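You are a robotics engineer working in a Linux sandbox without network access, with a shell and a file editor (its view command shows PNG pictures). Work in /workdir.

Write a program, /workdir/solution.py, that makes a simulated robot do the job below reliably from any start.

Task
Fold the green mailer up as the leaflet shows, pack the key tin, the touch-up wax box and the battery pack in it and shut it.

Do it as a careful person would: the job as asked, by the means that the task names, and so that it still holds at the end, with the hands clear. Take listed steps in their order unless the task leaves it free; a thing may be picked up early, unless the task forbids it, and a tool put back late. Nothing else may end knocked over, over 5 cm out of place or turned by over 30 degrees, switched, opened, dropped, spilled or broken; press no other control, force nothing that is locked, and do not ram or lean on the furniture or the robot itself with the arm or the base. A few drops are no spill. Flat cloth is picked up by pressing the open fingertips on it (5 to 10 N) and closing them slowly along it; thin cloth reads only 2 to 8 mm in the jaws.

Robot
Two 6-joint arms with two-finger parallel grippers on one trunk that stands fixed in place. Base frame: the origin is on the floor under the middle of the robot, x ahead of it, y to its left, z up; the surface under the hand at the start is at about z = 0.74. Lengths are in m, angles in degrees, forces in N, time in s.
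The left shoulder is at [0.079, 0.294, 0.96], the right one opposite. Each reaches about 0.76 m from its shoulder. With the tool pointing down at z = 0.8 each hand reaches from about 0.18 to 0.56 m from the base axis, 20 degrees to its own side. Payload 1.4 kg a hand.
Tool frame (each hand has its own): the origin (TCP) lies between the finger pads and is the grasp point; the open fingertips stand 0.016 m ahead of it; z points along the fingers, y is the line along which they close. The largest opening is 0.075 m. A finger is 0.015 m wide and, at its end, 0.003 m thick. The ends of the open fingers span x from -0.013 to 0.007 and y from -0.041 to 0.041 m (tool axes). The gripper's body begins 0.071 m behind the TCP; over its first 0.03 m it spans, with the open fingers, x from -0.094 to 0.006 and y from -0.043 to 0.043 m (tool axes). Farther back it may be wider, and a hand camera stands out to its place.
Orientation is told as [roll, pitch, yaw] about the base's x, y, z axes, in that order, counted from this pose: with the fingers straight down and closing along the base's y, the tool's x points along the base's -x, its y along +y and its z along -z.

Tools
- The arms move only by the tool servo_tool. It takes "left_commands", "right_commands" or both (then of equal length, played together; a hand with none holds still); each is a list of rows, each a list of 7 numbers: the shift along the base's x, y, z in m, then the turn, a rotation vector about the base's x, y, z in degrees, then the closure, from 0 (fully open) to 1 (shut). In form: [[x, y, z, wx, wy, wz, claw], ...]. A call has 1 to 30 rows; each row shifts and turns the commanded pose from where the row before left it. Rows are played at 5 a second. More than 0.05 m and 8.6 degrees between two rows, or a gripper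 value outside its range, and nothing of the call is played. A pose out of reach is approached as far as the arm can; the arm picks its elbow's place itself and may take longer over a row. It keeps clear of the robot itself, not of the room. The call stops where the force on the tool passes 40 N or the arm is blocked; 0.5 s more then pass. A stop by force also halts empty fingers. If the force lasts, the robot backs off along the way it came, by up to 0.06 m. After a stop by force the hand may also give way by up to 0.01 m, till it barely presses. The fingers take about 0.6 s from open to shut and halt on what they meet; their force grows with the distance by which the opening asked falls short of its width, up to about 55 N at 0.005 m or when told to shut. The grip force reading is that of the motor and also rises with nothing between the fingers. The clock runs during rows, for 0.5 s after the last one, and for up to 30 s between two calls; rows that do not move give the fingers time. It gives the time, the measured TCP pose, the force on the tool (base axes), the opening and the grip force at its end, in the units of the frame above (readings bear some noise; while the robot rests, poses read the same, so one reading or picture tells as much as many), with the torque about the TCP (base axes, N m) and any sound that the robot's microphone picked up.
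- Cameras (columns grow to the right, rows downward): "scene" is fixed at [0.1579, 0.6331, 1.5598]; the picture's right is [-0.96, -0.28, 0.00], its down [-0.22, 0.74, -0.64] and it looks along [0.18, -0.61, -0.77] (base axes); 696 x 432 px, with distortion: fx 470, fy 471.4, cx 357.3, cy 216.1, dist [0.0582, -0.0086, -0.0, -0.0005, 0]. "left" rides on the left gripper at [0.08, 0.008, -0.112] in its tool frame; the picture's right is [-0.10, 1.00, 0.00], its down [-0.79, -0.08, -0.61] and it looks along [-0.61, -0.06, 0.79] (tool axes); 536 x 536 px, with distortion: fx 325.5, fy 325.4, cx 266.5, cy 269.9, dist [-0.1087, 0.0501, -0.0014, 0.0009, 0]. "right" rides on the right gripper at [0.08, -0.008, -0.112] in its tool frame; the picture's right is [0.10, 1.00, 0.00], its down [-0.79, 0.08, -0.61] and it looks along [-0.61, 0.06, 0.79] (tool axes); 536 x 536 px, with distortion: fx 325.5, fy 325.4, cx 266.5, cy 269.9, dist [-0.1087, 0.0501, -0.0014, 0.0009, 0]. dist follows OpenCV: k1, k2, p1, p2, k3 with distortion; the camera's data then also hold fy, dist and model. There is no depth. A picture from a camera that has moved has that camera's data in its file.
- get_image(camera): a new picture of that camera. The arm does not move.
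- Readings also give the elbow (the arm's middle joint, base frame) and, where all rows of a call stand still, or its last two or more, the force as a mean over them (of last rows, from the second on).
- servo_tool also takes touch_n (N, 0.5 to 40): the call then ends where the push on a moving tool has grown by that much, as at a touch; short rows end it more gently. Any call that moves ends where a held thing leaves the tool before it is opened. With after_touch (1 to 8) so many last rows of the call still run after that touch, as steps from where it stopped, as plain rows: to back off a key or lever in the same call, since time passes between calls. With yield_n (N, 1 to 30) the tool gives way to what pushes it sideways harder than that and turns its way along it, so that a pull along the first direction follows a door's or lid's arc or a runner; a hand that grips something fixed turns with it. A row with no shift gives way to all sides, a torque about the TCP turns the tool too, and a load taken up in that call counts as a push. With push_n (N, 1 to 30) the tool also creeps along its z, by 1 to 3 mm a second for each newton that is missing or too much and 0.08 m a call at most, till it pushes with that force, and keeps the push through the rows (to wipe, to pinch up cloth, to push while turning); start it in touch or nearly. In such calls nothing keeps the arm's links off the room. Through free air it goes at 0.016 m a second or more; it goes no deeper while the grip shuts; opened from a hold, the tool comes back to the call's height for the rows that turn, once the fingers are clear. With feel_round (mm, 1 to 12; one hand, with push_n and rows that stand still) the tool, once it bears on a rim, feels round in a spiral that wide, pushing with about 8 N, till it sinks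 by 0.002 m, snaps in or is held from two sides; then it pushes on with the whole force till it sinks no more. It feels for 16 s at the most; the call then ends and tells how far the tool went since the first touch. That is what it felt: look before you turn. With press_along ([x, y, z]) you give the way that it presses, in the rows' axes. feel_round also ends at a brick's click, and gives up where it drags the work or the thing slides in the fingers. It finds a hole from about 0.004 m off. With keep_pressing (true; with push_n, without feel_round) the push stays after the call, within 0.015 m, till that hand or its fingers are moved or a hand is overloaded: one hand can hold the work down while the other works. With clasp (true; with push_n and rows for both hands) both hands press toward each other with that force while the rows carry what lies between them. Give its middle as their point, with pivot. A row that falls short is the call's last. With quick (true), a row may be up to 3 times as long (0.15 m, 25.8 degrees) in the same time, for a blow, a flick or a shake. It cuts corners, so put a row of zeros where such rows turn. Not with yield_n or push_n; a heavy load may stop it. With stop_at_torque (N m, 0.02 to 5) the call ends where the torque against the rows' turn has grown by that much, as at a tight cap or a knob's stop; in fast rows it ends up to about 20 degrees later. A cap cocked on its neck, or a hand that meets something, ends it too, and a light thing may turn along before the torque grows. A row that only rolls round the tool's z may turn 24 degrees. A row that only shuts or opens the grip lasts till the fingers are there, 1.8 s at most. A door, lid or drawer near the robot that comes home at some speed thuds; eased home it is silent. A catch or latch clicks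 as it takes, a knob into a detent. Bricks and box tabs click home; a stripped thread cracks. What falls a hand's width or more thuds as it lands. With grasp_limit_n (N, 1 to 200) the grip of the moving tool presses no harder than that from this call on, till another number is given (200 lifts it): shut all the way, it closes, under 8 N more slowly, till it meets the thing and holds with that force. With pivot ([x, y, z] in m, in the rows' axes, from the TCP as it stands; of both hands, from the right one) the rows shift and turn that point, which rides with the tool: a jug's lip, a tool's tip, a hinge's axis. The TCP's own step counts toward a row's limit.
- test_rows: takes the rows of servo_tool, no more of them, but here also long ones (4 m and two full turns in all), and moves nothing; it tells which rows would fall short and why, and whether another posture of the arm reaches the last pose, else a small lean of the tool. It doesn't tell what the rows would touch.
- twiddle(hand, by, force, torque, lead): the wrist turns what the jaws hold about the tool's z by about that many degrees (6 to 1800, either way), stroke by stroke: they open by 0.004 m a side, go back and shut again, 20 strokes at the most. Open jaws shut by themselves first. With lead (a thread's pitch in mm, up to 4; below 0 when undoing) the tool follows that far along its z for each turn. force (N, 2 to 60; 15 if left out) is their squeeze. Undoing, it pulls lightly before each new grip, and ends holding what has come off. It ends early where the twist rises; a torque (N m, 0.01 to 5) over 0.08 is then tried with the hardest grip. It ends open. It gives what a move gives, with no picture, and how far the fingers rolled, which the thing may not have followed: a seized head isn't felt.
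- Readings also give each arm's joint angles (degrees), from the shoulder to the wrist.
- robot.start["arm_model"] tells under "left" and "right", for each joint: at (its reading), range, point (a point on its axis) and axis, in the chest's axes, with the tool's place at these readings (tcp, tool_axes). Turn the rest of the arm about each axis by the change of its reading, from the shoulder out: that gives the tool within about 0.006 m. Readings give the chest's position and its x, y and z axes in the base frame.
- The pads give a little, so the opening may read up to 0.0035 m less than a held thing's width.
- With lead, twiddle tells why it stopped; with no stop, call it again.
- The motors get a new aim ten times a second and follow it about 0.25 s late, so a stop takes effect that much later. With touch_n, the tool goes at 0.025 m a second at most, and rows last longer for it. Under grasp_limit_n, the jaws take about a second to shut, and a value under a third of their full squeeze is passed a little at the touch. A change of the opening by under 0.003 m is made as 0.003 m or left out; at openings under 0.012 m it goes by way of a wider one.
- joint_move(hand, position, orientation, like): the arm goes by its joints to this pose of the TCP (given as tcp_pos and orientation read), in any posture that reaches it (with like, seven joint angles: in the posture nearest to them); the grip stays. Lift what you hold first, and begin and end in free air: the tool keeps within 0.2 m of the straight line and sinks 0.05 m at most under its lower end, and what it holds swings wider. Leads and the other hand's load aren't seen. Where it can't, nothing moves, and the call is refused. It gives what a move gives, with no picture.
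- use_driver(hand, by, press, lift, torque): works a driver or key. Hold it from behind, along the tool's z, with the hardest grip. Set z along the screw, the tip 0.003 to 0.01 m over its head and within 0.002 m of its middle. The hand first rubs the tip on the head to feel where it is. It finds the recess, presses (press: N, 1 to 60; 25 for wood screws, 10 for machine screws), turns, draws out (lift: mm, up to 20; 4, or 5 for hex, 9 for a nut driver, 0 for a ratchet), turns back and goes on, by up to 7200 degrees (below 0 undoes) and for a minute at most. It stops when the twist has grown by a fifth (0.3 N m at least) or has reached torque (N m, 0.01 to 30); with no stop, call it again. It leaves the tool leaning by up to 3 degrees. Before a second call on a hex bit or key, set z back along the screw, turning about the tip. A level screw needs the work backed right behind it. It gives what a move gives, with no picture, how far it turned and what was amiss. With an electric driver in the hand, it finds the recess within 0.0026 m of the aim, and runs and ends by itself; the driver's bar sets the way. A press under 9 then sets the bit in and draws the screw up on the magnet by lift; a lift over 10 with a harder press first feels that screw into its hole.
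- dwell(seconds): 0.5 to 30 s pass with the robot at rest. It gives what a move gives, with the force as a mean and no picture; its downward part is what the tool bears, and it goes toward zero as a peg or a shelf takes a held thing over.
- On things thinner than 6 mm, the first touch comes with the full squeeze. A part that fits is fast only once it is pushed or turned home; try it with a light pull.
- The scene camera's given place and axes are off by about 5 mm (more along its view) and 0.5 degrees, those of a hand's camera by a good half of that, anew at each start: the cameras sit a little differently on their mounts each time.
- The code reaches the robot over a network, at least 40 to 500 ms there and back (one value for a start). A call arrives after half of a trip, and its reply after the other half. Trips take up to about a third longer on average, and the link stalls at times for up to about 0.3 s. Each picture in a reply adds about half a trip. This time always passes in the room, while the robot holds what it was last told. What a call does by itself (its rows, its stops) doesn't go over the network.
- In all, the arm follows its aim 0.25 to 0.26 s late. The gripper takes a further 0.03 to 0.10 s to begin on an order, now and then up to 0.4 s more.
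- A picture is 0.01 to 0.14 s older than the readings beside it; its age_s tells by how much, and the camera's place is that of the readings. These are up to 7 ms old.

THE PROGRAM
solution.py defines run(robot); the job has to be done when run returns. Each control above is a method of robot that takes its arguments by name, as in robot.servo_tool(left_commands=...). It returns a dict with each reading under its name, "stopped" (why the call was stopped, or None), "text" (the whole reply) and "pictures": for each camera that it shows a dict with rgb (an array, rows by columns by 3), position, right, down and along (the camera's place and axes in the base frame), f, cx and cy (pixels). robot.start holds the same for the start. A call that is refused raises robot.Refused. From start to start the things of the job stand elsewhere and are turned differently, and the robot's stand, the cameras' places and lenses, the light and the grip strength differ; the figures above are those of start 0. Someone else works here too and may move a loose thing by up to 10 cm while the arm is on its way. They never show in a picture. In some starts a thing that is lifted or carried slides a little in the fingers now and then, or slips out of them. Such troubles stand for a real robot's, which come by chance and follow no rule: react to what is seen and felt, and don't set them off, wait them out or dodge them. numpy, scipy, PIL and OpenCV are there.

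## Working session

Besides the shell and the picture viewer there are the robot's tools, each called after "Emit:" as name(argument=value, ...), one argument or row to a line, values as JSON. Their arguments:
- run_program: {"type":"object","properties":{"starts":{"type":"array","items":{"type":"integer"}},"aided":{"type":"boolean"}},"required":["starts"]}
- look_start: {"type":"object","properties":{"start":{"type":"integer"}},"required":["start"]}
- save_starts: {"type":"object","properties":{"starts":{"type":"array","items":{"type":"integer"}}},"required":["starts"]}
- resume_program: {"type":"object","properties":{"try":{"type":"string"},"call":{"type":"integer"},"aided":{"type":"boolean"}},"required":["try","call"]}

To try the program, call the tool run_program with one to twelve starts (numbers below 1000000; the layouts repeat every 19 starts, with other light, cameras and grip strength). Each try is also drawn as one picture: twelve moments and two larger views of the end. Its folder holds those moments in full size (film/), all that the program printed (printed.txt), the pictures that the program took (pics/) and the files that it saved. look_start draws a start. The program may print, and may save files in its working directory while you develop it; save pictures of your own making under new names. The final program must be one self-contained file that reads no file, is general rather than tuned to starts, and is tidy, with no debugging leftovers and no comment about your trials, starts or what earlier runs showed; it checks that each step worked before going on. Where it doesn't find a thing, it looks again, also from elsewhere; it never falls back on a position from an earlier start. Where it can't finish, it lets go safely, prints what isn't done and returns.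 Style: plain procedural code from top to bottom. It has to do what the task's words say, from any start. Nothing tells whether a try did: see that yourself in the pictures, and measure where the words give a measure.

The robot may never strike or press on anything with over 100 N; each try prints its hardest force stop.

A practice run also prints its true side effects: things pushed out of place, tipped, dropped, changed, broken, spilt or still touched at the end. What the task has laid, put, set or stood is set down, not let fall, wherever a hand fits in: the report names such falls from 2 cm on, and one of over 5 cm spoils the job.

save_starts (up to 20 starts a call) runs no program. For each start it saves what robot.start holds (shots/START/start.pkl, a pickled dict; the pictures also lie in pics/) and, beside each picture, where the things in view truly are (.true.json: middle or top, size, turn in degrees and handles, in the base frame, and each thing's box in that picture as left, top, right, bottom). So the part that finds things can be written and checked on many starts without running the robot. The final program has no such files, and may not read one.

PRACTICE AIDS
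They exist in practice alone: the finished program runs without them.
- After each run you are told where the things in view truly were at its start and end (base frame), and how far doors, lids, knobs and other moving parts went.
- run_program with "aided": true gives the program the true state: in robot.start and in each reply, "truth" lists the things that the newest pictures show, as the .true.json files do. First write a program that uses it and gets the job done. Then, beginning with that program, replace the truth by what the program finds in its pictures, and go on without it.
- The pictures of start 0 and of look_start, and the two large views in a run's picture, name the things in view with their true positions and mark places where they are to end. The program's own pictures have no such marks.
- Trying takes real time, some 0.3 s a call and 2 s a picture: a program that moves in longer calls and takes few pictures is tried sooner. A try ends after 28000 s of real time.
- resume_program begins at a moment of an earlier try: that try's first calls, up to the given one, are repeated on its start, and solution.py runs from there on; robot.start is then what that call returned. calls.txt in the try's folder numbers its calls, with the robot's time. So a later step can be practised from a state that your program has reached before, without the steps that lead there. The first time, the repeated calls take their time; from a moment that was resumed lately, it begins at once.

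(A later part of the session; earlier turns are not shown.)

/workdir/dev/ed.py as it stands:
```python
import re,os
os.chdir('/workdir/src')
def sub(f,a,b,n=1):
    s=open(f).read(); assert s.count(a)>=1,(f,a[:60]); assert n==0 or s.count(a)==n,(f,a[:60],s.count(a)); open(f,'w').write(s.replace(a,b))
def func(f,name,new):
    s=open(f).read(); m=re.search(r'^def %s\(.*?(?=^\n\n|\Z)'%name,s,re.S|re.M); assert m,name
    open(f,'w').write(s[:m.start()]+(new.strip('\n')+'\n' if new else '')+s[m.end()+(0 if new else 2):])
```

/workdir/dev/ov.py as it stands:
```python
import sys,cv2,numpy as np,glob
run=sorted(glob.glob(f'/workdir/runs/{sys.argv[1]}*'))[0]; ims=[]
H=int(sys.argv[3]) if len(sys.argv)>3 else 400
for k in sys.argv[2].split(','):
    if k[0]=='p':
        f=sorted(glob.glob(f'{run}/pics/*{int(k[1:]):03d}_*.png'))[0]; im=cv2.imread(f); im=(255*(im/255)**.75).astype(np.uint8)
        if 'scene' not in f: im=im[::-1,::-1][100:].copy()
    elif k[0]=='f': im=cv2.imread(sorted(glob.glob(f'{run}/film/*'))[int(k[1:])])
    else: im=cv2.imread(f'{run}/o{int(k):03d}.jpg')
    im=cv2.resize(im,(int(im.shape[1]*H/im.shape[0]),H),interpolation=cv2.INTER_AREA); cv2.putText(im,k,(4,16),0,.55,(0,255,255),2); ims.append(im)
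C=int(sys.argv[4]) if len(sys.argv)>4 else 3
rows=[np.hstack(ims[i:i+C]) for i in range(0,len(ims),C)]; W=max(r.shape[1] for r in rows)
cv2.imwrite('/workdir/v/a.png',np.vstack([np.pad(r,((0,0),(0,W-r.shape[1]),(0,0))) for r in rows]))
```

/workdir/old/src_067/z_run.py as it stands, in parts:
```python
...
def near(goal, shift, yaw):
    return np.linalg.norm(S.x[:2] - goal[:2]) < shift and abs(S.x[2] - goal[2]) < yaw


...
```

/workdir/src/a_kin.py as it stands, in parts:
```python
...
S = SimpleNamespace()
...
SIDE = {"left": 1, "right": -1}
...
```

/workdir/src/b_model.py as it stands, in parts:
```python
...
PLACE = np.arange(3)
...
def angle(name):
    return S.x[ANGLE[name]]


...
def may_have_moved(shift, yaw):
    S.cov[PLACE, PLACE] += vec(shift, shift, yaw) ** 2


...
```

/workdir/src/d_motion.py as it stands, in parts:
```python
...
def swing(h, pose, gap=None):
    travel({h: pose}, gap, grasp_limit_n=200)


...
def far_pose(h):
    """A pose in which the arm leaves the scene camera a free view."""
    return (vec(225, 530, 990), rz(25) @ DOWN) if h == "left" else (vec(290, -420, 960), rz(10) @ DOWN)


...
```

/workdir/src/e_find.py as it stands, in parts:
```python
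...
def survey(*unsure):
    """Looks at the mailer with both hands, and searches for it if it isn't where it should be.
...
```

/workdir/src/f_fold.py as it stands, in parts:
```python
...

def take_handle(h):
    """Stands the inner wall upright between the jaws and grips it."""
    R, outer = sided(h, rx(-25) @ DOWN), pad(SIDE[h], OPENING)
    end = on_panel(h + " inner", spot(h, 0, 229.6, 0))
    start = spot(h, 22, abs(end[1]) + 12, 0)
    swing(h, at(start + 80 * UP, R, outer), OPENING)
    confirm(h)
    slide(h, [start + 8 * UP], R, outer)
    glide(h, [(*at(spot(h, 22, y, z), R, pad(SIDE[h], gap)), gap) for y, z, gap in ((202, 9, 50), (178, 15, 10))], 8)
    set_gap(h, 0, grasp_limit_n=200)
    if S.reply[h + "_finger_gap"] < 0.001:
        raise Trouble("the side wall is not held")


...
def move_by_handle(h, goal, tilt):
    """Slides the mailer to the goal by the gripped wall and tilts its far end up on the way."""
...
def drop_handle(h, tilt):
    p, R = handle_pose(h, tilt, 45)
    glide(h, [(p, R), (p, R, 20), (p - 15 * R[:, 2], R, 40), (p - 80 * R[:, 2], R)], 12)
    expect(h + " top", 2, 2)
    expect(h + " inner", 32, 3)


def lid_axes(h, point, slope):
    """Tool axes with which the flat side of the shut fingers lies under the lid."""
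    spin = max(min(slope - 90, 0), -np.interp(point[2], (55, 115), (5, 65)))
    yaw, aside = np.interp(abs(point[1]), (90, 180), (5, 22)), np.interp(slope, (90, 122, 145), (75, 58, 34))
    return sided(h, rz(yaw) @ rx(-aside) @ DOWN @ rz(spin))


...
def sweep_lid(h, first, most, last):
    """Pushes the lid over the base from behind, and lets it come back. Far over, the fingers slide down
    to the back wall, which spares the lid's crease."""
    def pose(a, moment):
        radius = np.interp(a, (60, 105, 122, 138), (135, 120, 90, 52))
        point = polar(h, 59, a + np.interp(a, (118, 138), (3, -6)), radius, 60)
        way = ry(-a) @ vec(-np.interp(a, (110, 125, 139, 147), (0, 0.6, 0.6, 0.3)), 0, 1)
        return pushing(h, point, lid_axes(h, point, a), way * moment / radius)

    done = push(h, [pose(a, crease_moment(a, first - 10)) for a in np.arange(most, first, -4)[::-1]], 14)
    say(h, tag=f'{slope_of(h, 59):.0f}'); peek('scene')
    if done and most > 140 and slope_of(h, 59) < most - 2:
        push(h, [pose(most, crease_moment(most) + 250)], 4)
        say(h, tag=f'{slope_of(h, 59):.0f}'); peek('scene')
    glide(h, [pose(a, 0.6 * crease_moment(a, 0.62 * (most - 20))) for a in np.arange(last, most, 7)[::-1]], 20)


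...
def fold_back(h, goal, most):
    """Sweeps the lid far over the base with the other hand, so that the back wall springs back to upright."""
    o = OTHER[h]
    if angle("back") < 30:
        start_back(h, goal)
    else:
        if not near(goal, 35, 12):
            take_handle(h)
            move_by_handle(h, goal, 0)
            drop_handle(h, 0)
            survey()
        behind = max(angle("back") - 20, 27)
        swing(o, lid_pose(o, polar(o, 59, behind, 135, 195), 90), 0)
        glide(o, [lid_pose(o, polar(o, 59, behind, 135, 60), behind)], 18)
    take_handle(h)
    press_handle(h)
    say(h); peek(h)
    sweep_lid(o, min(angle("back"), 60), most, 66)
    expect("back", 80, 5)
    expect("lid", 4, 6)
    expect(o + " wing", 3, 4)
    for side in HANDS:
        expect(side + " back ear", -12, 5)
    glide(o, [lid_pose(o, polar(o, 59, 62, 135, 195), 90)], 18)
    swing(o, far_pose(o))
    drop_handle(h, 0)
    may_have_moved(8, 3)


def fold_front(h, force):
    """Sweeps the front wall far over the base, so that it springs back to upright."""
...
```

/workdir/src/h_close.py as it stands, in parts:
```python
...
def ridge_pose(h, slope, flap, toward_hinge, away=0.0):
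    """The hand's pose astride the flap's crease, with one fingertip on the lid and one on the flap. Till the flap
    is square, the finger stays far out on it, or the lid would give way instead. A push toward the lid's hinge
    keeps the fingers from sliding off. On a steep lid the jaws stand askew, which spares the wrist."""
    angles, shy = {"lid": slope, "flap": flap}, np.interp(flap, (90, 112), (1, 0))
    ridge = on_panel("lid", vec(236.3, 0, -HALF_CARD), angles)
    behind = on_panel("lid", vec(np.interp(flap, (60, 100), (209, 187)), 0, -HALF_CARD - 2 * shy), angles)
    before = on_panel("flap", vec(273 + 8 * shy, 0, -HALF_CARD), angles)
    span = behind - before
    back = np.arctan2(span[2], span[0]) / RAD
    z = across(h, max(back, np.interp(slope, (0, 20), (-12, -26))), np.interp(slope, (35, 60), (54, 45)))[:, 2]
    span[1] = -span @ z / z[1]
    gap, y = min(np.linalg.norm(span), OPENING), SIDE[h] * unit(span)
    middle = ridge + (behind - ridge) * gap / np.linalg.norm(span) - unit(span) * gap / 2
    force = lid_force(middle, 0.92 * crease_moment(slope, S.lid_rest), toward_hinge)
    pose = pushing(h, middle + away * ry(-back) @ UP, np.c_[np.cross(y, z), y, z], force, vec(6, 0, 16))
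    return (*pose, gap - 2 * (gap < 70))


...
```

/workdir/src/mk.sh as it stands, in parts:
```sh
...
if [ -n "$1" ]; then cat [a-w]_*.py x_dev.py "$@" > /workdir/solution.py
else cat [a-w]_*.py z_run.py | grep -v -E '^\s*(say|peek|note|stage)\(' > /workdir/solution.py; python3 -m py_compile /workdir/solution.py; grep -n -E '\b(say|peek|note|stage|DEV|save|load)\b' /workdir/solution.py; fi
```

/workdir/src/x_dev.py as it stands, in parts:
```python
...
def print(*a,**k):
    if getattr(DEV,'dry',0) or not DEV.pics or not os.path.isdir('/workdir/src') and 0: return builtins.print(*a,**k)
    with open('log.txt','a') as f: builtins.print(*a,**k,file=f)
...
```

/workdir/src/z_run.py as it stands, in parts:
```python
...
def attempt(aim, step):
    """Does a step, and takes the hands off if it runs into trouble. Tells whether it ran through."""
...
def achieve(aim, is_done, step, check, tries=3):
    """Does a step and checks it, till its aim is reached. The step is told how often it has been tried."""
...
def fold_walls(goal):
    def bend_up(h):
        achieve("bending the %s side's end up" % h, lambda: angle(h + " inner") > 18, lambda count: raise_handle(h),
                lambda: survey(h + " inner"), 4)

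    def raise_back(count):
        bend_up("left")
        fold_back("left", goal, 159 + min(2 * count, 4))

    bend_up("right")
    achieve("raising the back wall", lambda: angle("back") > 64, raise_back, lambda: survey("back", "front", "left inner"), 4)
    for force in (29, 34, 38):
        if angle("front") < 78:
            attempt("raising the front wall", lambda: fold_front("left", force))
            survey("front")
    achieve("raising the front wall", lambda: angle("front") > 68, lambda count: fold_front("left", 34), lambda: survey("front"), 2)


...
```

```bash
cd /workdir; sed -i 's/273 + 8 \* shy/273 + 10 * shy/' src/h_close.py; cat runs/078_start218/printed.txt; sed -n 95,150p runs/078_start218/calls.txt | cut -c1-200; ls runs/078_start218 runs/078_start218/film; grep -n -B3 -A40 'DONE bending the left' runs/079_start218/log.txt | cut -c1-150 | head -80
```

```text
raising the back wall: a hand was stopped on its way
raising the front wall: the mailer is not where it was
raising the front wall: the mailer is not where it was
raising the front wall: the mailer is not where it was
raising the front wall: the mailer is not where it was
raising the front wall: the mailer is not where it was
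Not done: raising the front wall, and what comes after it.
95 138.6 s get_image
96 141.6 s servo_tool
97 141.7 s get_image
98 143.0 s servo_tool
99 144.4 s servo_tool
100 150.1 s servo_tool
101 153.3 s servo_tool
102 156.6 s servo_tool
103 161.0 s servo_tool
104 164.2 s servo_tool
105 167.3 s servo_tool
106 167.6 s get_image
107 170.3 s servo_tool
108 175.2 s servo_tool
109 179.4 s servo_tool
110 181.2 s servo_tool
111 182.2 s servo_tool
112 184.9 s servo_tool
113 188.4 s servo_tool
114 190.8 s servo_tool
115 192.7 s servo_tool
116 192.8 s get_image
117 196.3 s servo_tool
118 196.4 s get_image
119 197.8 s servo_tool
120 199.3 s servo_tool
121 204.9 s servo_tool
122 206.8 s servo_tool
123 213.5 s servo_tool
124 214.7 s servo_tool
125 217.1 s servo_tool
126 219.6 s servo_tool
127 222.0 s servo_tool
128 222.9 s servo_tool
129 223.0 s get_image
130 223.2 s get_image
131 224.5 s servo_tool
132 224.6 s get_image
133 224.7 s get_image
134 236.9 s servo_tool
135 237.0 s get_image
136 239.8 s servo_tool
137 239.9 s get_image
138 240.1 s get_image
139 242.0 s servo_tool
140 242.1 s get_image
141 242.3 s get_image
142 249.3 s servo_tool
143 249.4 s get_image
144 249.5 s get_image
145 250.9 s servo_tool
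146 251.0 s get_image
147 251.2 s get_image
148 259.3 s servo_tool
149 260.1 s servo_tool
150 260.2 s get_image
runs/078_start218:
calls.txt
film
film.png
pics
printed.txt
solution.py

runs/078_start218/film:
00_0s.png
01_22s.png
02_45s.png
03_64s.png
04_87s.png
05_114s.png
06_150s.png
07_191s.png
08_237s.png
09_295s.png
10_365s.png
11_433s.png
61-   l t134 aim[ -0.  167.1  58.9] at[ -1.4 184.7  59. ] F[1. 5. 6.] gap46.1
62-  TRUE  Linn=65 Ltop=7 Rtop=1
63- #23 lrlr t141 1009/1134 d[1 0 0] box[356   7  -7] T[358 8 -7] Linn=31
64:== DONE bending the left side's end up t 141.2 call 97
65- #24 l t145 176/193 d[0 0 1] box[356   7  -7] T[358 8 -7] 
66-   l t157 aim[-21.1 173.3 104.2] at[-25.8 173.1 101.3] F[ 3. -0. -1.] gap2.7
67-  TRUE  front=2 Linn=53 Lout=6 Rinn=30 x=350 y=19 yaw=-4 tilt=26
68-   r t165 aim[128. -68. 140.] at[128.4 -69.8 136.8] F[ 6. -1. -4.] gap0.0
69-  TRUE  back=2 Linn=55 Lout=8 Ltop=9 Rwin=3 x=342 yaw=-7 tilt=24
70- #25 l t171 47/76 d[25 -8 -1] box[349  26 -11] T[340 19 -12] tilt24 
71-   l t174 aim[-112.2   43.6   -7.7] at[-87.3  33.2   1. ] F[-1. -3. 17.] gap0.0
72-  TRUE  back=9 front=27 Linn=30 Lout=1 Ltop=2 lid=5 Rwin=6 x=348 yaw=-9 tilt=27
73-   r t179 aim[-34.4 -68.  235.1] at[-31.5 -67.7 236.8] F[ 6.  0. -2.] gap0.0
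74-  TRUE  front=82 Rwin=9 x=303 y=24 tilt=82
75-  TRUE  back=1 front=37 lid=1 Rwin=2 x=341 y=19 tilt=36
76-   l t189 aim[-61.7  65.6 -20.2] at[-23.3  46.7   0.4] F[ 2. -2. 13.] gap0.0
77-  110 r t193 aim[ 15.9 -61.1 116.3] at[ 18.8 -59.2 120.1] F[ 3.  1. -3.] gap0.0
78-  TRUE  back=100 front=31 lid=7 yaw=-19 tilt=0
79- #26 l t197 93/107 d[7 6 1] box[339  19 -18] T[339 18 -19] front=32 back=46/49 Rwin=4
80- #27 l t201 109/125 d[3 2 0] box[338  19 -19] T[338 19 -19] 
81-   l t211 aim[ 26.  192.5  -5.8] at[ 18.1 166.1  20.2] F[ 0.  1. 26.] gap3.7
82-  TRUE  back=47 Linn=59 Ltop=-1 lid=1 x=328 y=1
83- !! 218.1 stopped in row 30 (right hand): the force on the tool passed its limit {}
84-  147 r t218 aim[  8.8 -60.1  39. ] at[  8.8 -60.1  39. ] F[ 1. -1.  8.] gap0.0
85-  TRUE  back=143 Lbe=-15 Linn=53 Ltop=6 Rbe=-15 x=326
86- #28 lrlr t237 822/947 d[ 2 19  0] box[329   0 -20] T[329 1 -20] front=31 back=75 Linn=31 Rbe=-6
87-== DONE raising the back wall t 237.0 call 145
88- #29 r t244 125/149 d[ 2 -1  1] box[329   0 -20] T[329 1 -20] 
89-   r t247 aim[  -4.3 -101.5  -21.8] at[ 24.5 -67.7  -2. ] F[-2. -3. 25.] gap0.0
90- #30 l t250 71/77 d[2 2 0] box[328  -1 -20] T[329 1 -20] 
91- !! 251.8 None {'left hand out of reach, approached as far as the arm can': "row 4 (row 4: the arm would meet the robot's body; short by 0.006 m an
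92-  22 l t252 aim[-119.2   46.2   31.2] at[-119.2   46.2   31.2] F[-0.  1.  3.] gap30.5
93-  TRUE  back=76 Ltop=2 Rbe=-6 x=329
94- #31 lrlr t264 782/983 d[-33 -21   0] box[349  -3 -29] T[348 0 -29] front=41 back=71 Lfe=1 Rfe=-0
95- #32 r t268 125/149 d[ 2 -1  1] box[349  -3 -29] T[348 0 -29] 
96-   r t271 aim[   2.5 -103.   -21.5] at[ 25.4 -66.7  -0.9] F[-3. -2. 25.] gap0.0
97- #33 l t274 70/76 d[1 0 0] box[348  -2 -29] T[348 0 -29] 
98-  161 l t282 aim[-9.4 58.1 15.8] at[ 4.  48.  29.2] F[-4. -0. 16.] gap29.1
99-  TRUE  back=70 front=145 Lbe=-6 Lfe=-22 Rfe=-22 x=367 y=-4 yaw=-39
100-  166 l t284 aim[-15.9  66.5   3.3] at[ 6.  48.1 22.7] F[-2. -1. 18.] gap29.0
101-  TRUE  front=153 Lfe=-48 Rfe=-48
102- #34 lrlr t295 928/1204 d[-29 -27   1] box[367  -6 -39] T[367 -4 -39] front=77
103- #35 r t299 108/151 d[ 1 -1  1] box[367  -6 -39] T[367 -4 -39] 
104-   r t302 aim[   9.6 -102.5  -20.8] at[ 29.  -65.8  -1.6] F[-1. -2. 26.] gap0.0
```

```bash
cd /workdir; cat > dev/fb.py <<'E'
import sys,re,glob
for d in sorted(sum((glob.glob('/workdir/runs/'+a+'*') for a in sys.argv[1:]),[])):
    try: txt=open(d+'/log.txt').read()
    except Exception: continue
    if 'DONE bending the left' not in txt: continue
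    st={}; out=''; on=False; k=0
    for l in txt.splitlines():
        m=re.search(r' T\[(\S+) (\S+) (\S+)\]',l)
        if m: st.update(x=int(m[1]),y=int(m[2]),yaw=int(m[3]))
        if l.startswith('  TRUE'):
            st.update({k:int(v) for k,v in re.findall(r'(\w+)=(-?\d+)',l)})
            if on and k<8 and not done:
                k+=1
                if k in(1,3,5,6,7,8): out+=f" {st['x']},{st['y']},{st['yaw']}"+(f" b{st.get('back')}" if k>7 else '')
        if 'DONE bending the left' in l and not on: on=True; done=False; out+=f"{st['x']},{st['y']},{st['yaw']} |"
        if 'DONE raising the back' in l: done=True; out+=f" | B {st['x']},{st['y']},{st['yaw']}"
        if 'DONE raising the front' in l: out+=f" | F {st['x']},{st['y']},{st['yaw']}"; break
        if on and l.startswith(' !!'): out+=' !!'+('F' if 'force' in l else 'R' if 'reach' in l else 'o')
        if on and re.match('[a-z]',l): out+=' !'+l[20:35]
    print(d[-12:].replace('_start',' '),out)
E
python3 dev/fb.py 073 074 076 079
```

```text
073 116 292,23,3 | 384,29,5 390,33,5 384,29,3 384,29,-5 375,16,-7 375,16,-7 b148 | B 377,21,-6 | F 389,24,-13
073 118 301,1,3 | 370,5,0 378,17,3 !!o 377,19,3 !!o 393,16,-1 !!o 382,4,-5 382,4,-5 b147 | B 385,8,-5 | F 397,12,-11
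073 121 303,7,1 | 361,11,1 369,23,2 364,21,0 371,18,-6 360,-2,-9 !!F 357,-2,-9 b144 | B 360,-2,-8 | F 371,1,-14
073 124 308,8,5 | 375,8,0 382,24,4 379,25,4 396,25,4 386,11,-1 386,11,-1 b147 | B 387,13,-1 | F 396,16,-6
073 132 303,53,-3 | 364,38,-3 368,45,0 362,45,-2 367,39,-10 356,24,-13 !!F 353,24,-13 b144 | B 361,28,-12 | F 375,29,-19
073 133 312,56,0 | 387,48,3 390,52,2 !!o !!o 389,54,2 401,51,-4 395,45,-6 395,45,-6 b147 | B 396,44,-6 | F 408,48,-12
073 136 324,18,5 | 366,24,0 372,36,6 369,38,4 384,35,2 378,28,-1 378,28,-1 b147 | B 377,28,-1 | F 386,31,-6
073 138 338,13,2 | 359,18,-3 345,18,-11 349,19,-11 360,15,-12 353,9,-12 353,9,-12 b147 | B 355,12,-13 | F 369,14,-20
073 142 360,9,-6 | 354,15,-6 352,16,-11 345,20,-9 353,20,-12 346,11,-13 !!F 346,11,-13 b144 | B 341,9,-13 !!R | F 377,1,-35
073 146 418,44,-8 | 381,40,-5 367,35,-4 367,35,-4 367,35,-4 365,12,-4 365,12,-4 b0 | B 365,12,-4 !!R !!R !!R !!R !!R !!R !!R !!R !!R !!R
073 147 403,69,3 | 384,53,3 393,64,5 391,64,5 404,67,1 396,53,-2 396,53,-2 b147 | B 397,53,-1 | F 409,57,-8
073 149 312,-3,-4 | 369,1,-4 377,13,2 371,13,0 377,13,-7 369,-4,-9 369,-4,-9 b147 | B 369,-2,-9 | F 380,0,-14
074 153 416,10,0 | 402,7,0 397,12,-7 390,10,-9 390,10,-16 384,-5,-17 !!F 381,-5,-18 b144 | B 384,-4,-18 | F 399,-7,-27
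074 156 303,-3,6 | 361,7,-3 365,9,-5 359,9,-7 363,7,-14 354,-6,-16 !!F 352,-6,-16 b147 | B 353,-9,-15 | F 369,-9,-24
074 158 395,33,0 | 369,30,0 360,34,-10 355,35,-10 364,28,-9 358,18,-10 !!F 355,18,-11 b143 | B 356,16,-10 | F 371,18,-18
074 159 302,4,2 | 355,11,-2 350,15,-7 345,14,-9 347,12,-16 334,-6,-18 !!F 330,-6,-18 b143 | B 337,-4,-18 !!R | F 371,-9,-37
074 160 351,55,5 | 379,46,2 376,51,-3 372,51,-3 383,48,-9 372,31,-11 !!F 369,31,-11 b144 | B 373,33,-11 | F 388,33,-19
074 161 356,6,-9 | 356,18,-3 352,22,-7 347,24,-7 357,22,-12 351,15,-12 !!F 349,15,-12 b143 | B 350,14,-13 | F 365,13,-22
074 163 294,9,10 | 342,19,-3 343,19,-8 339,22,-8 351,19,-10 343,6,-11 343,6,-11 b147 | B 344,5,-11 | F 356,7,-17
074 164 412,14,4 | 398,6,4 398,16,-7 394,16,-2 403,13,-7 394,-2,-8 394,-2,-8 b147 | B 394,-2,-8 | F 404,0,-14
074 165 425,43,-8 | 400,38,-2 390,40,-8 378,34,-12 380,32,-20 371,19,-20 !!F 368,19,-22 b146 !l: a place is o | B 365,13,-23 | F 384,9,-34
074 167 426,32,-9 | 393,32,-1 392,39,-9 388,41,-9 400,39,-6 393,29,-8 393,29,-8 b146 | B 394,29,-8 | F 404,32,-13
074 168 309,-3,-7 | 373,3,1 376,12,-8 373,12,-8 384,12,-6 377,6,-8 !!F 375,6,-8 b144 | B 374,3,-8 | F 386,6,-15
074 169 307,44,-7 | 363,40,-2 366,44,-8 361,46,-8 371,42,-8 365,40,-10 !!F 363,40,-10 b144 | B 363,37,-10 | F 377,39,-17
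076 153 416,7,0 | 404,7,0 401,13,-10 !!o 396,11,-7 404,6,-14 397,-5,-15 397,-5,-15 b147 | B 397,-5,-15 | F 411,-4,-23
076 156 304,-2,6 | 369,4,1 368,7,-10 364,9,-10 373,5,-9 365,-3,-11 !!F 362,-3,-11 b144 | B 366,-1,-11 | F 381,-1,-20
076 163 295,9,10 | 354,15,0 353,17,-9 346,16,-6 348,14,-14 340,1,-16 340,1,-16 b149 | B 341,0,-15 | F 353,1,-22
076 203 426,40,-9 | 407,34,0 388,35,-10 393,33,-6 397,33,-13 389,16,-15 !!F 387,16,-15 b144 | B 387,12,-14 | F 402,12,-22
076 210 414,4,2 | 408,7,2 410,17,-10 !!o 405,17,-4 415,13,-10 407,0,-11 407,0,-11 b147 | B 406,0,-11 | F 419,1,-19
076 211 290,26,2 | 362,30,2 358,33,-7 350,33,-5 356,27,-12 350,15,-13 !!F 346,15,-13 b144 | B 347,13,-13 | F 361,14,-20
079 217 351,54,4 | 377,41,1 389,44,-7 !!o 382,42,-2 389,39,-9 375,18,-12 375,18,-12 b147 | B 377,17,-12 | F 391,18,-19
079 218 358,8,-7 | 350,19,-4 348,19,-9 341,19,-9 341,19,-19 328,1,-19 !!F 326,1,-19 b143 | B 329,1,-20 !!R | F 368,-4,-40
079 221 416,7,7 | 397,5,3 390,13,-9 !!o !!o 386,13,-4 399,8,-9 390,1,-10 390,1,-10 b147 | B 390,1,-10 | F 403,2,-18
079 223 407,71,3 | 388,56,4 402,58,-5 399,57,2 407,55,-3 401,44,-4 401,44,-4 b147 | B 400,44,-4 | F 408,46,-9
```

```bash
cd /workdir; ls runs/078_start218/pics | sed -n '/^1[2-6][0-9]_.*png/p' | tr '\n' ' '; python3 dev/ov.py 078_start218 p129,p130,p132,p133,p135,p137,p138,p140,p141,p143,p144,p150 330 4
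```

```text
128_left.png 141_left.png 143_left.png 156_left.png 157_right.png 159_left.png 160_right.png 163_scene.png 165_left.png 166_right.png 168_left.png 169_right.png Traceback (most recent call last):
  File "/workdir/dev/ov.py", line 6, in <module>
    f=sorted(glob.glob(f'{run}/pics/*{int(k[1:]):03d}_*.png'))[0]; im=cv2.imread(f); im=(255*(im/255)**.75).astype(np.uint8)
      ~~~~~~~~~~~~~~~~~~~~~~~~~~~~~~~~~~~~~~~~~~~~~~~~~~~~~~~~^^^
IndexError: list index out of range
```

View /workdir/v/a.png

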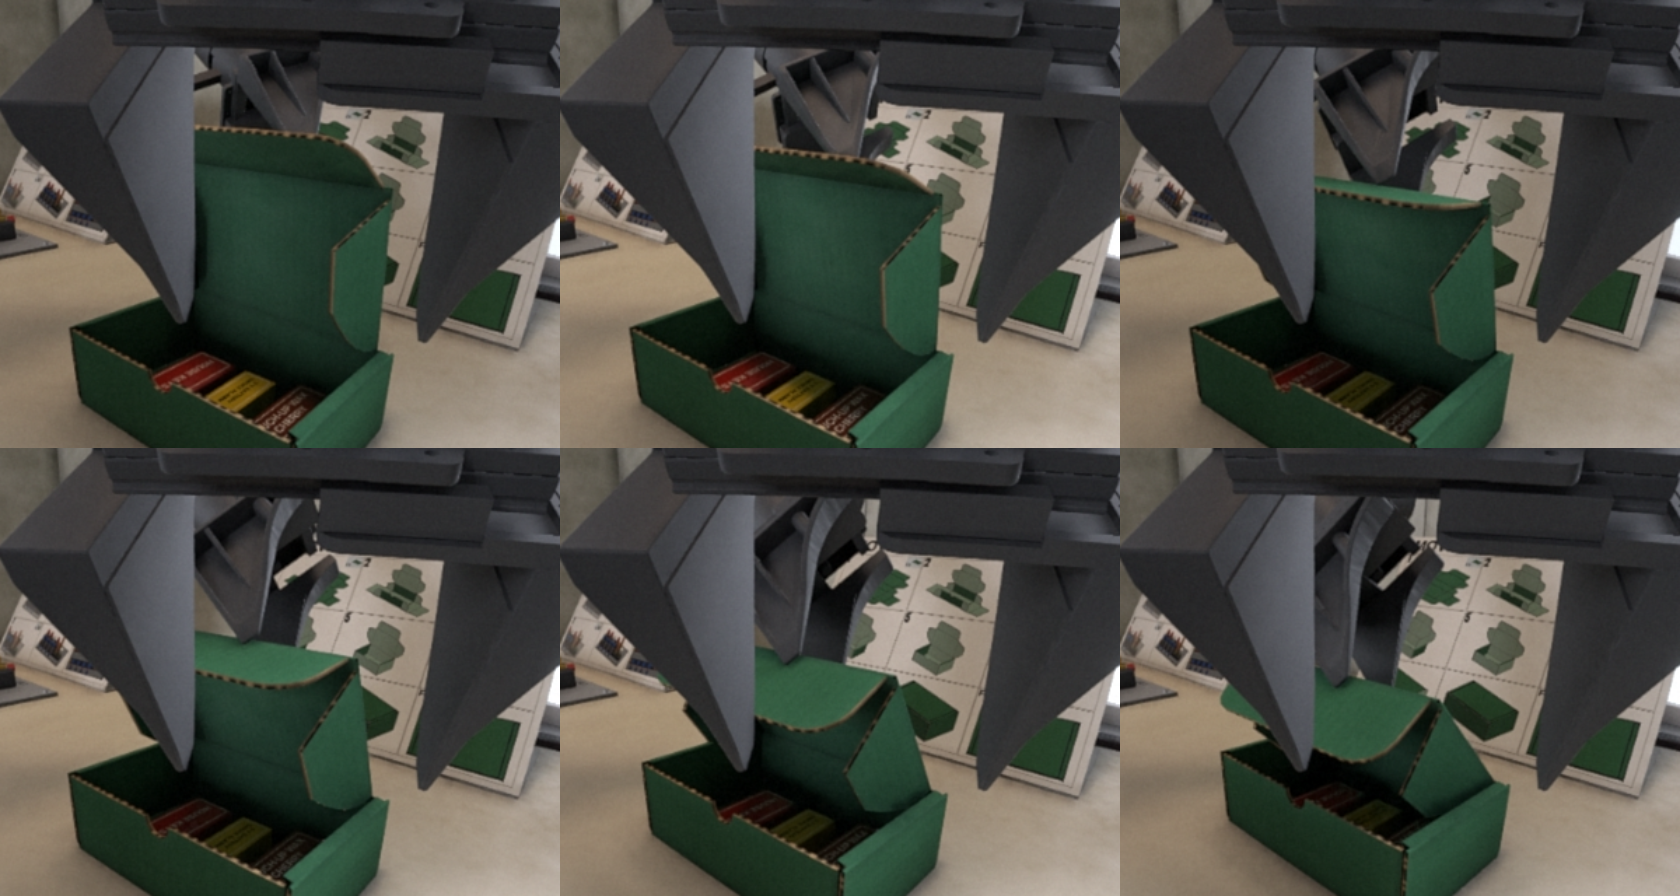

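```bash
cd /workdir; ls runs/078_start218/pics | grep png | tr '\n' ' '; python3 dev/ov.py 078_start218 p141,p143,p156,p157,p159,p160,p163,p165,p166,p168,p169,f8 330 4
```

```text
000_left.png 000_right.png 000_scene.png 002_scene.png 004_left.png 005_right.png 009_left.png 011_left.png 014_left.png 016_left.png 018_left.png 021_left.png 025_right.png 027_right.png 030_right.png 032_right.png 035_right.png 037_right.png 040_scene.png 042_left.png 043_right.png 046_left.png 047_right.png 049_left.png 053_right.png 061_left.png 062_right.png 064_scene.png 066_left.png 067_right.png 070_left.png 071_right.png 075_left.png 080_right.png 089_left.png 090_right.png 092_left.png 093_right.png 097_right.png 102_left.png 110_left.png 111_right.png 114_left.png 115_right.png 117_left.png 128_left.png 141_left.png 143_left.png 156_left.png 157_right.png 159_left.png 160_right.png 163_scene.png 165_left.png 166_right.png 168_left.png 169_right.png 171_left.png 172_right.png 175_left.png 176_right.png 179_right.png 184_left.png 185_right.png 187_left.png 188_right.png 190_scene.png 192_left.png 193_right.png 195_left.png 196_right.png 198_left.png 199_right.png 201_left.png 202_right.png 205_right.png 208_left.png 209_right.png 211_left.png 212_right.png 215_right.png 219_left.png 220_right.png 222_left.png 223_right.png 226_right.png 230_left.png 231_right.png 233_left.png 234_right.png 236_scene.png 238_left.png 239_right.png 242_left.png 243_right.png 245_left.png 246_right.png 248_left.png 249_right.png 251_left.png 252_right.png 255_left.png 256_right.png 258_scene.png 260_left.png 261_right.png 263_left.png 264_right.png 266_left.png 267_right.png 269_left.png 270_right.png 274_left.png 275_right.png 277_left.png 278_right.png 281_right.png 286_left.png 287_right.png 289_left.png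 290_right.png 
```

View /workdir/v/a.png

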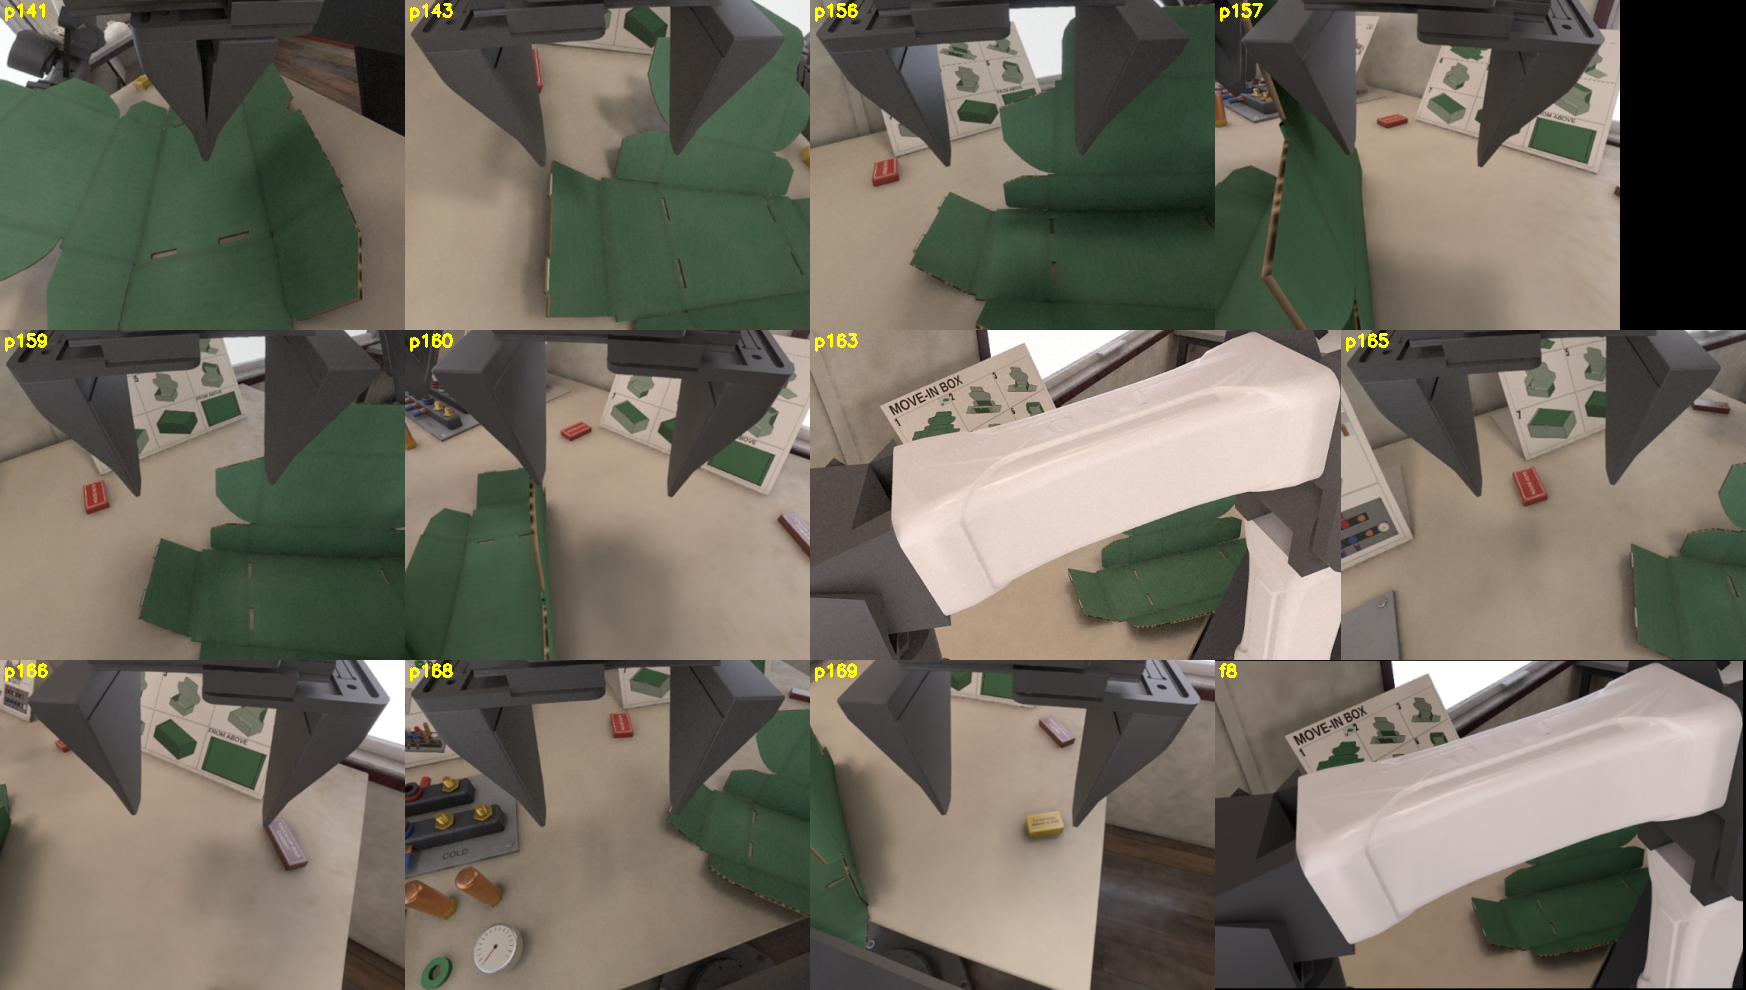

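```bash
cd /workdir/src; python3 - <<'E'
import sys; sys.path.insert(0,'/workdir/dev')
from ed import *
sub('f_fold.py','''for a in np.arange(last, most, 7)[::-1]], 20)''','''for a in np.arange(last, min(most, 138), 7)[::-1]], 20)''')
sub('f_fold.py','''def lid_axes(h, point, slope):''','''def fetch_blank(h, goal):
    take_handle(h)
    move_by_handle(h, goal, 0)
    drop_handle(h, 0)
    may_have_moved(10, 4)


def lid_axes(h, point, slope):''')
sub('f_fold.py','''            take_handle(h)
            move_by_handle(h, goal, 0)
            drop_handle(h, 0)
            survey()
''','''            fetch_blank(h, goal)
            survey()
''')
sub('f_fold.py','''    swing(o, far_pose(o))
    drop_handle(h, 0)
    may_have_moved(8, 3)
''','''    swing(o, far_pose(o))
    S.x[PLACE] += -10, -12 * SIDE[h], 0
    move_by_handle(h, goal + [0, 0, 5 * SIDE[h]], 0)
    drop_handle(h, 0)
    may_have_moved(12, 5)
''')
sub('z_run.py','''    for force in (29, 34, 38):
        if angle("front") < 78:
            attempt("raising the front wall", lambda: fold_front("left", force))
            survey("front")
    achieve("raising the front wall", lambda: angle("front") > 68, lambda count: fold_front("left", 34), lambda: survey("front"), 2)
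''','''    for force in (29, 34, 38):
        if angle("front") < 78:
            attempt("raising the front wall", lambda: raise_front(force))
            survey("front")
    achieve("raising the front wall", lambda: angle("front") > 68, lambda count: raise_front(34), lambda: survey("front"), 2)
''')
sub('z_run.py','''    bend_up("right")
''','''    def raise_front(force):
        if not near(goal, 45, 18):
            fetch_blank("left", goal)
            survey()
        fold_front("left", force)

    bend_up("right")
''')
E
cd /workdir; cat dev/lk.py; python3 dev/lk.py 074 076 079 | cut -c1-230
```

```text
import glob,re,sys
import numpy as np
pats=sys.argv[1:] or ['068','073','074']
for d in sorted(sum([glob.glob(f'runs/{p}*') for p in pats],[])):
    try: L=open(d+'/log.txt').read().split('\n')
    except: continue
    T={}; est=None; cur=None
    def flush():
        global cur
        if cur: print(cur['head'],' '.join(cur['s']))
        cur=None
    for i,l in enumerate(L):
        if l.startswith(' #'):
            flush(); m=re.search(r'box\[\s*(-?\d+)\s+(-?\d+)\s+(-?\d+)\](?: T\[(\S+) (\S+) (\S+)\])?',l)
            if m.group(4): est=np.array([float(x) for x in m.groups()[3:]]); T.update(x=est[0],y=est[1],yaw=est[2])
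        if l.startswith('  TRUE'):
            for k,v in re.findall(r'(\w+)=(-?\d+)',l): T[k]=float(v)
            if cur and cur['wait']:
                H=cur['h'].upper(); cur['s'].append(cur['wait']%T.get(H+'top',0)); cur['wait']=None
                if cur['new']: cur['head']+=f" dx{T['x']-est[0]:3.0f} dy{T['y']-est[1]:3.0f} dyaw{T['yaw']-est[2]:3.0f}"; cur['new']=False
        m=re.match(r'\s+(pinch )?([lr]) t\d+ aim\[(.*?)\] at\[(.*?)\] F\[(.*?)\] gap(\S+)',l)
        if m:
            at=np.array(m.group(4).split(),float); F=np.array(m.group(5).split(),float)
            if m.group(1):
                if not cur: cur=dict(head=f"{d[5:8]}_{d[-3:]} {m.group(2)}",h=m.group(2),s=[],new=True,wait=None)
                cur['wait']='|%.0f'
            elif cur and m.group(2)==cur['h']: cur['wait']=f"{F[2]:.0f}N:%.0f"+(f"({at[0]:.0f},{abs(at[1]):.0f},{at[2]:.0f})" if len(cur['s'])==3 else '')
        if cur and 'click' in l: cur['s'].append('CLICK')
        if cur and 'limit' in l: cur['s'].append('X')
    flush()
074_153 r dx 15 dy  5 dyaw  6 |56 8N:60 22N:63 26N:65(-37,94,65) 26N:71 33N:71 |73 26N:73 33N:73 X |73 X |71 X
074_153 r dx 10 dy  3 dyaw  5 |58 8N:58 22N:61 25N:61(-40,96,66) 26N:62 30N:64 |64 25N:64 27N:64 38N:64 |64 25N:64 30N:64 36N:64 |64 35N:64 X
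074_153 r dx  5 dy  3 dyaw  2 |60 12N:65 23N:80 CLICK 27N:80
074_153 l dx  0 dy  0 dyaw  0 |54 24N:59 27N:59 33N:59(-33,95,73) 31N:59 34N:61 |61 24N:69 26N:69 30N:69 |74 24N:80 CLICK 26N:80
074_156 r dx 10 dy  3 dyaw  5 |55 8N:60 13N:60 23N:63(-40,93,67) 24N:65 24N:72 |74 24N:74 25N:74 33N:74 |74 24N:74 24N:74 31N:74 |74 24N:73 26N:73 38N:73
074_156 r dx  9 dy  4 dyaw  5 |61 8N:63 15N:63 24N:66(-41,94,68) 27N:67 36N:67 |70 27N:70 29N:70 X X |75 CLICK X
074_156 l dx  0 dy  0 dyaw  0 |55 19N:60 28N:67 26N:80(-38,95,65) 29N:80 38N:83 |83 25N:83 29N:84 37N:90 |90 32N:90 33N:90 X |90 X
074_158 r dx 13 dy  1 dyaw  7 |56 11N:60 23N:62 25N:64(-36,96,66) 29N:64 35N:73 CLICK |83
074_158 l dx  0 dy  0 dyaw  0 |55 13N:60 24N:65 26N:68(-39,97,65) CLICK 26N:90
074_159 r dx  3 dy  3 dyaw  1 |56 11N:60 21N:65 25N:71(-38,96,67) 26N:73 31N:76 CLICK |81
074_159 l dx  0 dy  0 dyaw  0 |50 16N:58 24N:74 CLICK 26N:80
074_160 r dx  9 dy  5 dyaw  5 |55 11N:59 26N:61 29N:61(-39,96,65) 33N:61 X X |69 X |72 CLICK
074_160 l dx  0 dy  0 dyaw  0 |56 15N:60 26N:66 26N:72(-37,96,66) 25N:76 30N:78 CLICK |80
074_161 r dx 11 dy  3 dyaw  6 |52 10N:54 19N:60 26N:62(-38,95,68) 24N:65 30N:69 CLICK |82
074_161 l dx  1 dy  0 dyaw  0 |55 24N:62 27N:73 CLICK 36N:80 X
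074_163 r dx  7 dy  2 dyaw  2 |54 10N:60 18N:63 23N:74(-36,94,67) CLICK 24N:80
074_163 l dx  0 dy -1 dyaw  0 |53 28N:59 27N:59 X X |59 X |59 36N:70 X CLICK |82
074_164 r dx 10 dy  4 dyaw  4 |49 10N:58 24N:64 CLICK 25N:80
074_164 l dx  0 dy  0 dyaw  0 |52 13N:59 28N:63 30N:66(-38,97,64) 30N:76 CLICK 33N:80
074_165 r dx  9 dy  0 dyaw  3 |48 11N:56 16N:61 25N:69(-35,95,65) 25N:69 34N:69 |71 27N:71 31N:71 X |71 CLICK 37N:86
074_165 l dx  0 dy  0 dyaw  0 |53 10N:60 15N:60 25N:69(-34,95,66) 24N:75 23N:77 CLICK |81
074_167 r dx  6 dy  1 dyaw  3 |49 10N:58 25N:68 26N:77(-38,96,64) CLICK 30N:81
074_167 l dx  0 dy  0 dyaw  0 |51 10N:58 20N:62 25N:70(-38,96,67) CLICK 23N:80
074_168 r dx  9 dy  3 dyaw  4 |56 12N:61 26N:72 26N:76(-38,95,65) 32N:80 CLICK 34N:80
074_168 l dx  0 dy  0 dyaw  0 |55 18N:60 26N:67 26N:76(-37,96,65) CLICK 27N:80
074_169 r dx 11 dy  2 dyaw  5 |57 15N:60 28N:63 26N:63(-41,95,65) 33N:68 CLICK 33N:80
074_169 l dx  0 dy  0 dyaw  0 |56 20N:62 24N:74 CLICK 26N:81
076_153 r dx  0 dy  2 dyaw  0 |56 12N:60 27N:69 27N:73(-43,96,65) 28N:78 CLICK 33N:84
076_153 l dx  0 dy  0 dyaw  0 |56 14N:59 24N:64 26N:73(-43,98,66) 28N:73 CLICK 31N:81
076_156 r dx  4 dy  2 dyaw  0 |56 13N:60 23N:64 25N:68(-40,95,65) 32N:71 36N:73 |75 26N:77 33N:79 CLICK X
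076_156 l dx  0 dy  0 dyaw  0 |54 18N:60 26N:70 27N:76(-45,99,65) 25N:76 31N:80 |80 30N:82 32N:82 33N:87 |89 24N:89 27N:89 32N:89 |89 24N:89 30N:89 X X
076_163 r dx  0 dy  0 dyaw  0 |54 11N:59 26N:72 CLICK 26N:80
076_163 l dx  0 dy  0 dyaw  0 |52 17N:59 27N:70 27N:74(-43,95,66) 31N:80 CLICK 36N:83
076_203 r dx  4 dy  2 dyaw  0 |56 13N:60 26N:72 CLICK 26N:80
076_203 l dx  0 dy  0 dyaw  0 |55 26N:59 30N:59 34N:59(-38,94,72) X X |59 35N:65 X |65 27N:70 33N:70 X |75 CLICK
076_210 r dx  1 dy  0 dyaw  0 |55 13N:60 19N:62 26N:67(-40,95,69) 25N:75 27N:79 CLICK |81
076_210 l dx  1 dy  0 dyaw  0 |56 19N:60 26N:74 CLICK 27N:81
076_211 r dx  3 dy  2 dyaw  0 |56 13N:60 26N:62 29N:66(-42,95,66) 30N:68 34N:69 |73 27N:73 34N:77 35N:79 CLICK |80
076_211 l dx  0 dy  0 dyaw  0 |51 12N:59 26N:72 CLICK 24N:80
079_217 r dx  0 dy  0 dyaw  0 |53 9N:60 15N:60 24N:65(-42,96,67) 25N:69 26N:71 CLICK |80
079_217 l dx  0 dy  0 dyaw  0 |46 11N:57 15N:60 22N:64(-40,96,69) 24N:70 23N:72 |77 19N:79 21N:79 23N:79 CLICK |81
079_218 r dx  2 dy  3 dyaw  0 |55 10N:59 24N:64 26N:72(-41,97,66) CLICK 27N:80
079_218 l dx  0 dy  0 dyaw  0 |54 10N:59 23N:64 27N:72(-45,97,65) 26N:74 29N:76 CLICK |81
079_221 r dx  4 dy  2 dyaw  0 |53 17N:58 28N:60 32N:60(-45,97,65) 36N:62 X X |73 CLICK X
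079_221 l dx  0 dy  0 dyaw  0 |53 17N:60 26N:67 27N:75(-44,97,66) 27N:77 CLICK 35N:80
079_223 r dx  1 dy  2 dyaw  0 |55 16N:60 22N:63 27N:70(-45,96,64) CLICK 28N:81
079_223 l dx  0 dy  0 dyaw  0 |56 16N:61 24N:80 26N:80(-46,95,65) 30N:80 32N:84 |86 26N:86 33N:90 X X |90 X |90 X
```

```bash
cd /workdir; cat runs/078_start223/printed.txt; ls runs/078_start223/pics | grep png | tr '\n' ' ' | cut -c600-; grep -n -A48 'DONE folding the left ears' runs/079_start223/log.txt | cut -c1-150
```

```text
locking the right side: the side wall has not come round its ears
squaring the box up: a hand was stopped on its way
locking the right side: a hand was stopped on its way
Not done: locking the right side, and what comes after it.
right.png 163_right.png 167_left.png 175_left.png 176_right.png 179_left.png 180_right.png 184_left.png 190_left.png 191_right.png 193_left.png 197_right.png 202_right.png 209_left.png 210_right.png 212_left.png 213_right.png 216_right.png 219_left.png 224_left.png 231_left.png 232_right.png 234_left.png 235_right.png 238_left.png 241_right.png 265_left.png 266_right.png 268_left.png 269_right.png 273_left.png 279_left.png 280_right.png 282_left.png 286_right.png 326_left.png 327_right.png 329_left.png 330_right.png 333_scene.png 335_left.png 336_right.png 338_left.png 339_right.png 341_left.png 342_right.png 344_left.png 345_right.png 348_right.png 353_left.png 354_right.png 357_right.png 363_left.png 364_right.png 366_left.png 370_right.png 376_left.png 377_right.png 380_left.png 381_right.png 
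118:== DONE folding the left ears in t 387.6 call 217
119-== DONE squaring the box up t 387.6 call 217
120- #43 l t392 194/245 d[0 1 0] box[403  50  -1] T[406 59 0] 
121-   l t396 aim[-32.5  58.9 -13.9] at[-7.2 43.9  1.4] F[-2.  1. 22.] gap0.0
122- #44 r t398 142/182 d[3 3 1] box[401  48  -1] T[406 59 0] Rtop=5/1
123-   r t407 aim[ 18.  -77.8  54.5] at[ 23.6 -74.8  59.4] F[-3. -5.  3.] gap50.0
124-  TRUE  Rbe=90 Rfe=89 Rinn=92 Rout=90 Rtop=15
125-   l t416 aim[-27.1 109.1  21.5] at[-15.6 106.3  29.4] F[-1. -1. 12.] gap2.5
126-  TRUE  front=90 Lfe=78 Lout=2 Rinn=101 Rout=88 Rtop=13 tilt=2
127-   l t425 aim[ -9.4 113.2  11.6] at[ 16.6 106.7  30.4] F[-2.  1. 15.] gap2.2
128-  TRUE  back=84 Lbe=78 Rinn=103 Rout=86 Rtop=11
129-   r t430 aim[ 18. -93.  28.] at[ 24.  -87.9  33.7] F[0. 1. 3.] gap20.5
130-  TRUE  Lfe=76 Rinn=130 Rout=90 Rtop=29 x=407 tilt=0
131-  pinch r t431 aim[ 18. -93.  28.] at[ 23.6 -91.8  32.4] F[2. 2. 1.] gap8.1
132-  TRUE  Rinn=124 Rtop=55 y=61
133-   r t434 aim[-45.  -95.5  66. ] at[-40.8 -92.5  73.2] F[-1.  1. 16.] gap9.2
134-  TRUE  Rinn=120 Rtop=60
135-   r t436 aim[ -57.1 -105.5   53.8] at[-41.8 -93.2  70.7] F[-1. -1. 22.] gap9.0
136-  TRUE  Rinn=116 Rtop=63
137-   r t438 aim[ -66.1 -112.9   45.8] at[-44.9 -96.5  64.2] F[-3.  0. 27.] gap9.2
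138-  TRUE  Rinn=110 Rtop=70
139- !! 439.8 None {'heard': 'click, click'}
140-   r t440 aim[ -72.4 -118.2   40.5] at[-45.4 -96.7  62.3] F[-5. -0. 28.] gap9.4
141-  TRUE  Rinn=99 Rtop=81
142- #45 lrlr t450 577/725 d[-6  4  0] box[404  42  -2] T[409 52 -1] Lfe=78/76 Rout=90 Rtop=90/84 Rinn=90/96
143-== DONE locking the right side t 450.2 call 258
144-== DONE squaring the box up t 450.2 call 258
145- #46 r t454 130/173 d[ 0  0 -1] box[404  42  -2] T[409 52 -1] Rtop=90/84 Rinn=90/96
146-   r t458 aim[-32.2 -70.2 -20.6] at[ -8.2 -45.6  -0.4] F[-2. -1. 24.] gap0.0
147- #47 l t461 65/98 d[-4  0  0] box[405  42  -2] T[409 52 -1] Rtop=90/84 Rinn=90/96
148-   l t468 aim[50.3 52.  42.3] at[45.7 50.6 39.8] F[-3.  1.  0.] gap0.0
149-  TRUE  back=88 Lbe=162 Lout=0 Rinn=96 Rtop=84 x=409 y=52
150-  TRUE  Lbe=85
151- #48 lrlr t479 607/742 d[1 1 1] box[405  40  -2] T[409 52 -1] Lfe=77 Lbe=85 Rtop=90/84 Rinn=90/96
152-== DONE squaring the box up t 479.3 call 275
153- #49 r t484 41/45 d[0 0 0] box[405  40  -2] T[409 52 -1] Rtop=90/84 Rinn=90/96
154- #50 l t492 82/113 d[2 0 1] box[405  40  -2] T[408 50 -1] Rtop=89/84 Rinn=90/97
155-   l t501 aim[18.  77.8 54.5] at[19.3 73.7 58.1] F[-2.  2.  3.] gap50.2
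156-  TRUE  Lbe=90 Lfe=90 Linn=93 Lout=90 Ltop=14 y=50
157-   l t504 aim[18. 93. 28.] at[20.3 88.6 33.9] F[-3. -1. 10.] gap21.1
158-  TRUE  Linn=135 Ltop=23
159-  pinch l t506 aim[18. 93. 28.] at[20.1 92.5 31.7] F[-0.  1.  3.] gap8.1
160-  TRUE  Linn=123 Ltop=56
161-   l t509 aim[-45.   95.5  66. ] at[-42.6  93.3  71.8] F[-3. -0. 16.] gap9.2
162-  TRUE  Linn=119 Ltop=61
163-   l t511 aim[-59.8 102.5  54.6] at[-43.4  93.6  68.5] F[-5.  1. 24.] gap9.4
164-  TRUE  Linn=100 Ltop=80
165-   l t513 aim[-70.7 107.6  47.3] at[-45.9  95.1  64.8] F[-6. -0. 26.] gap9.2
166-  TRUE  
```

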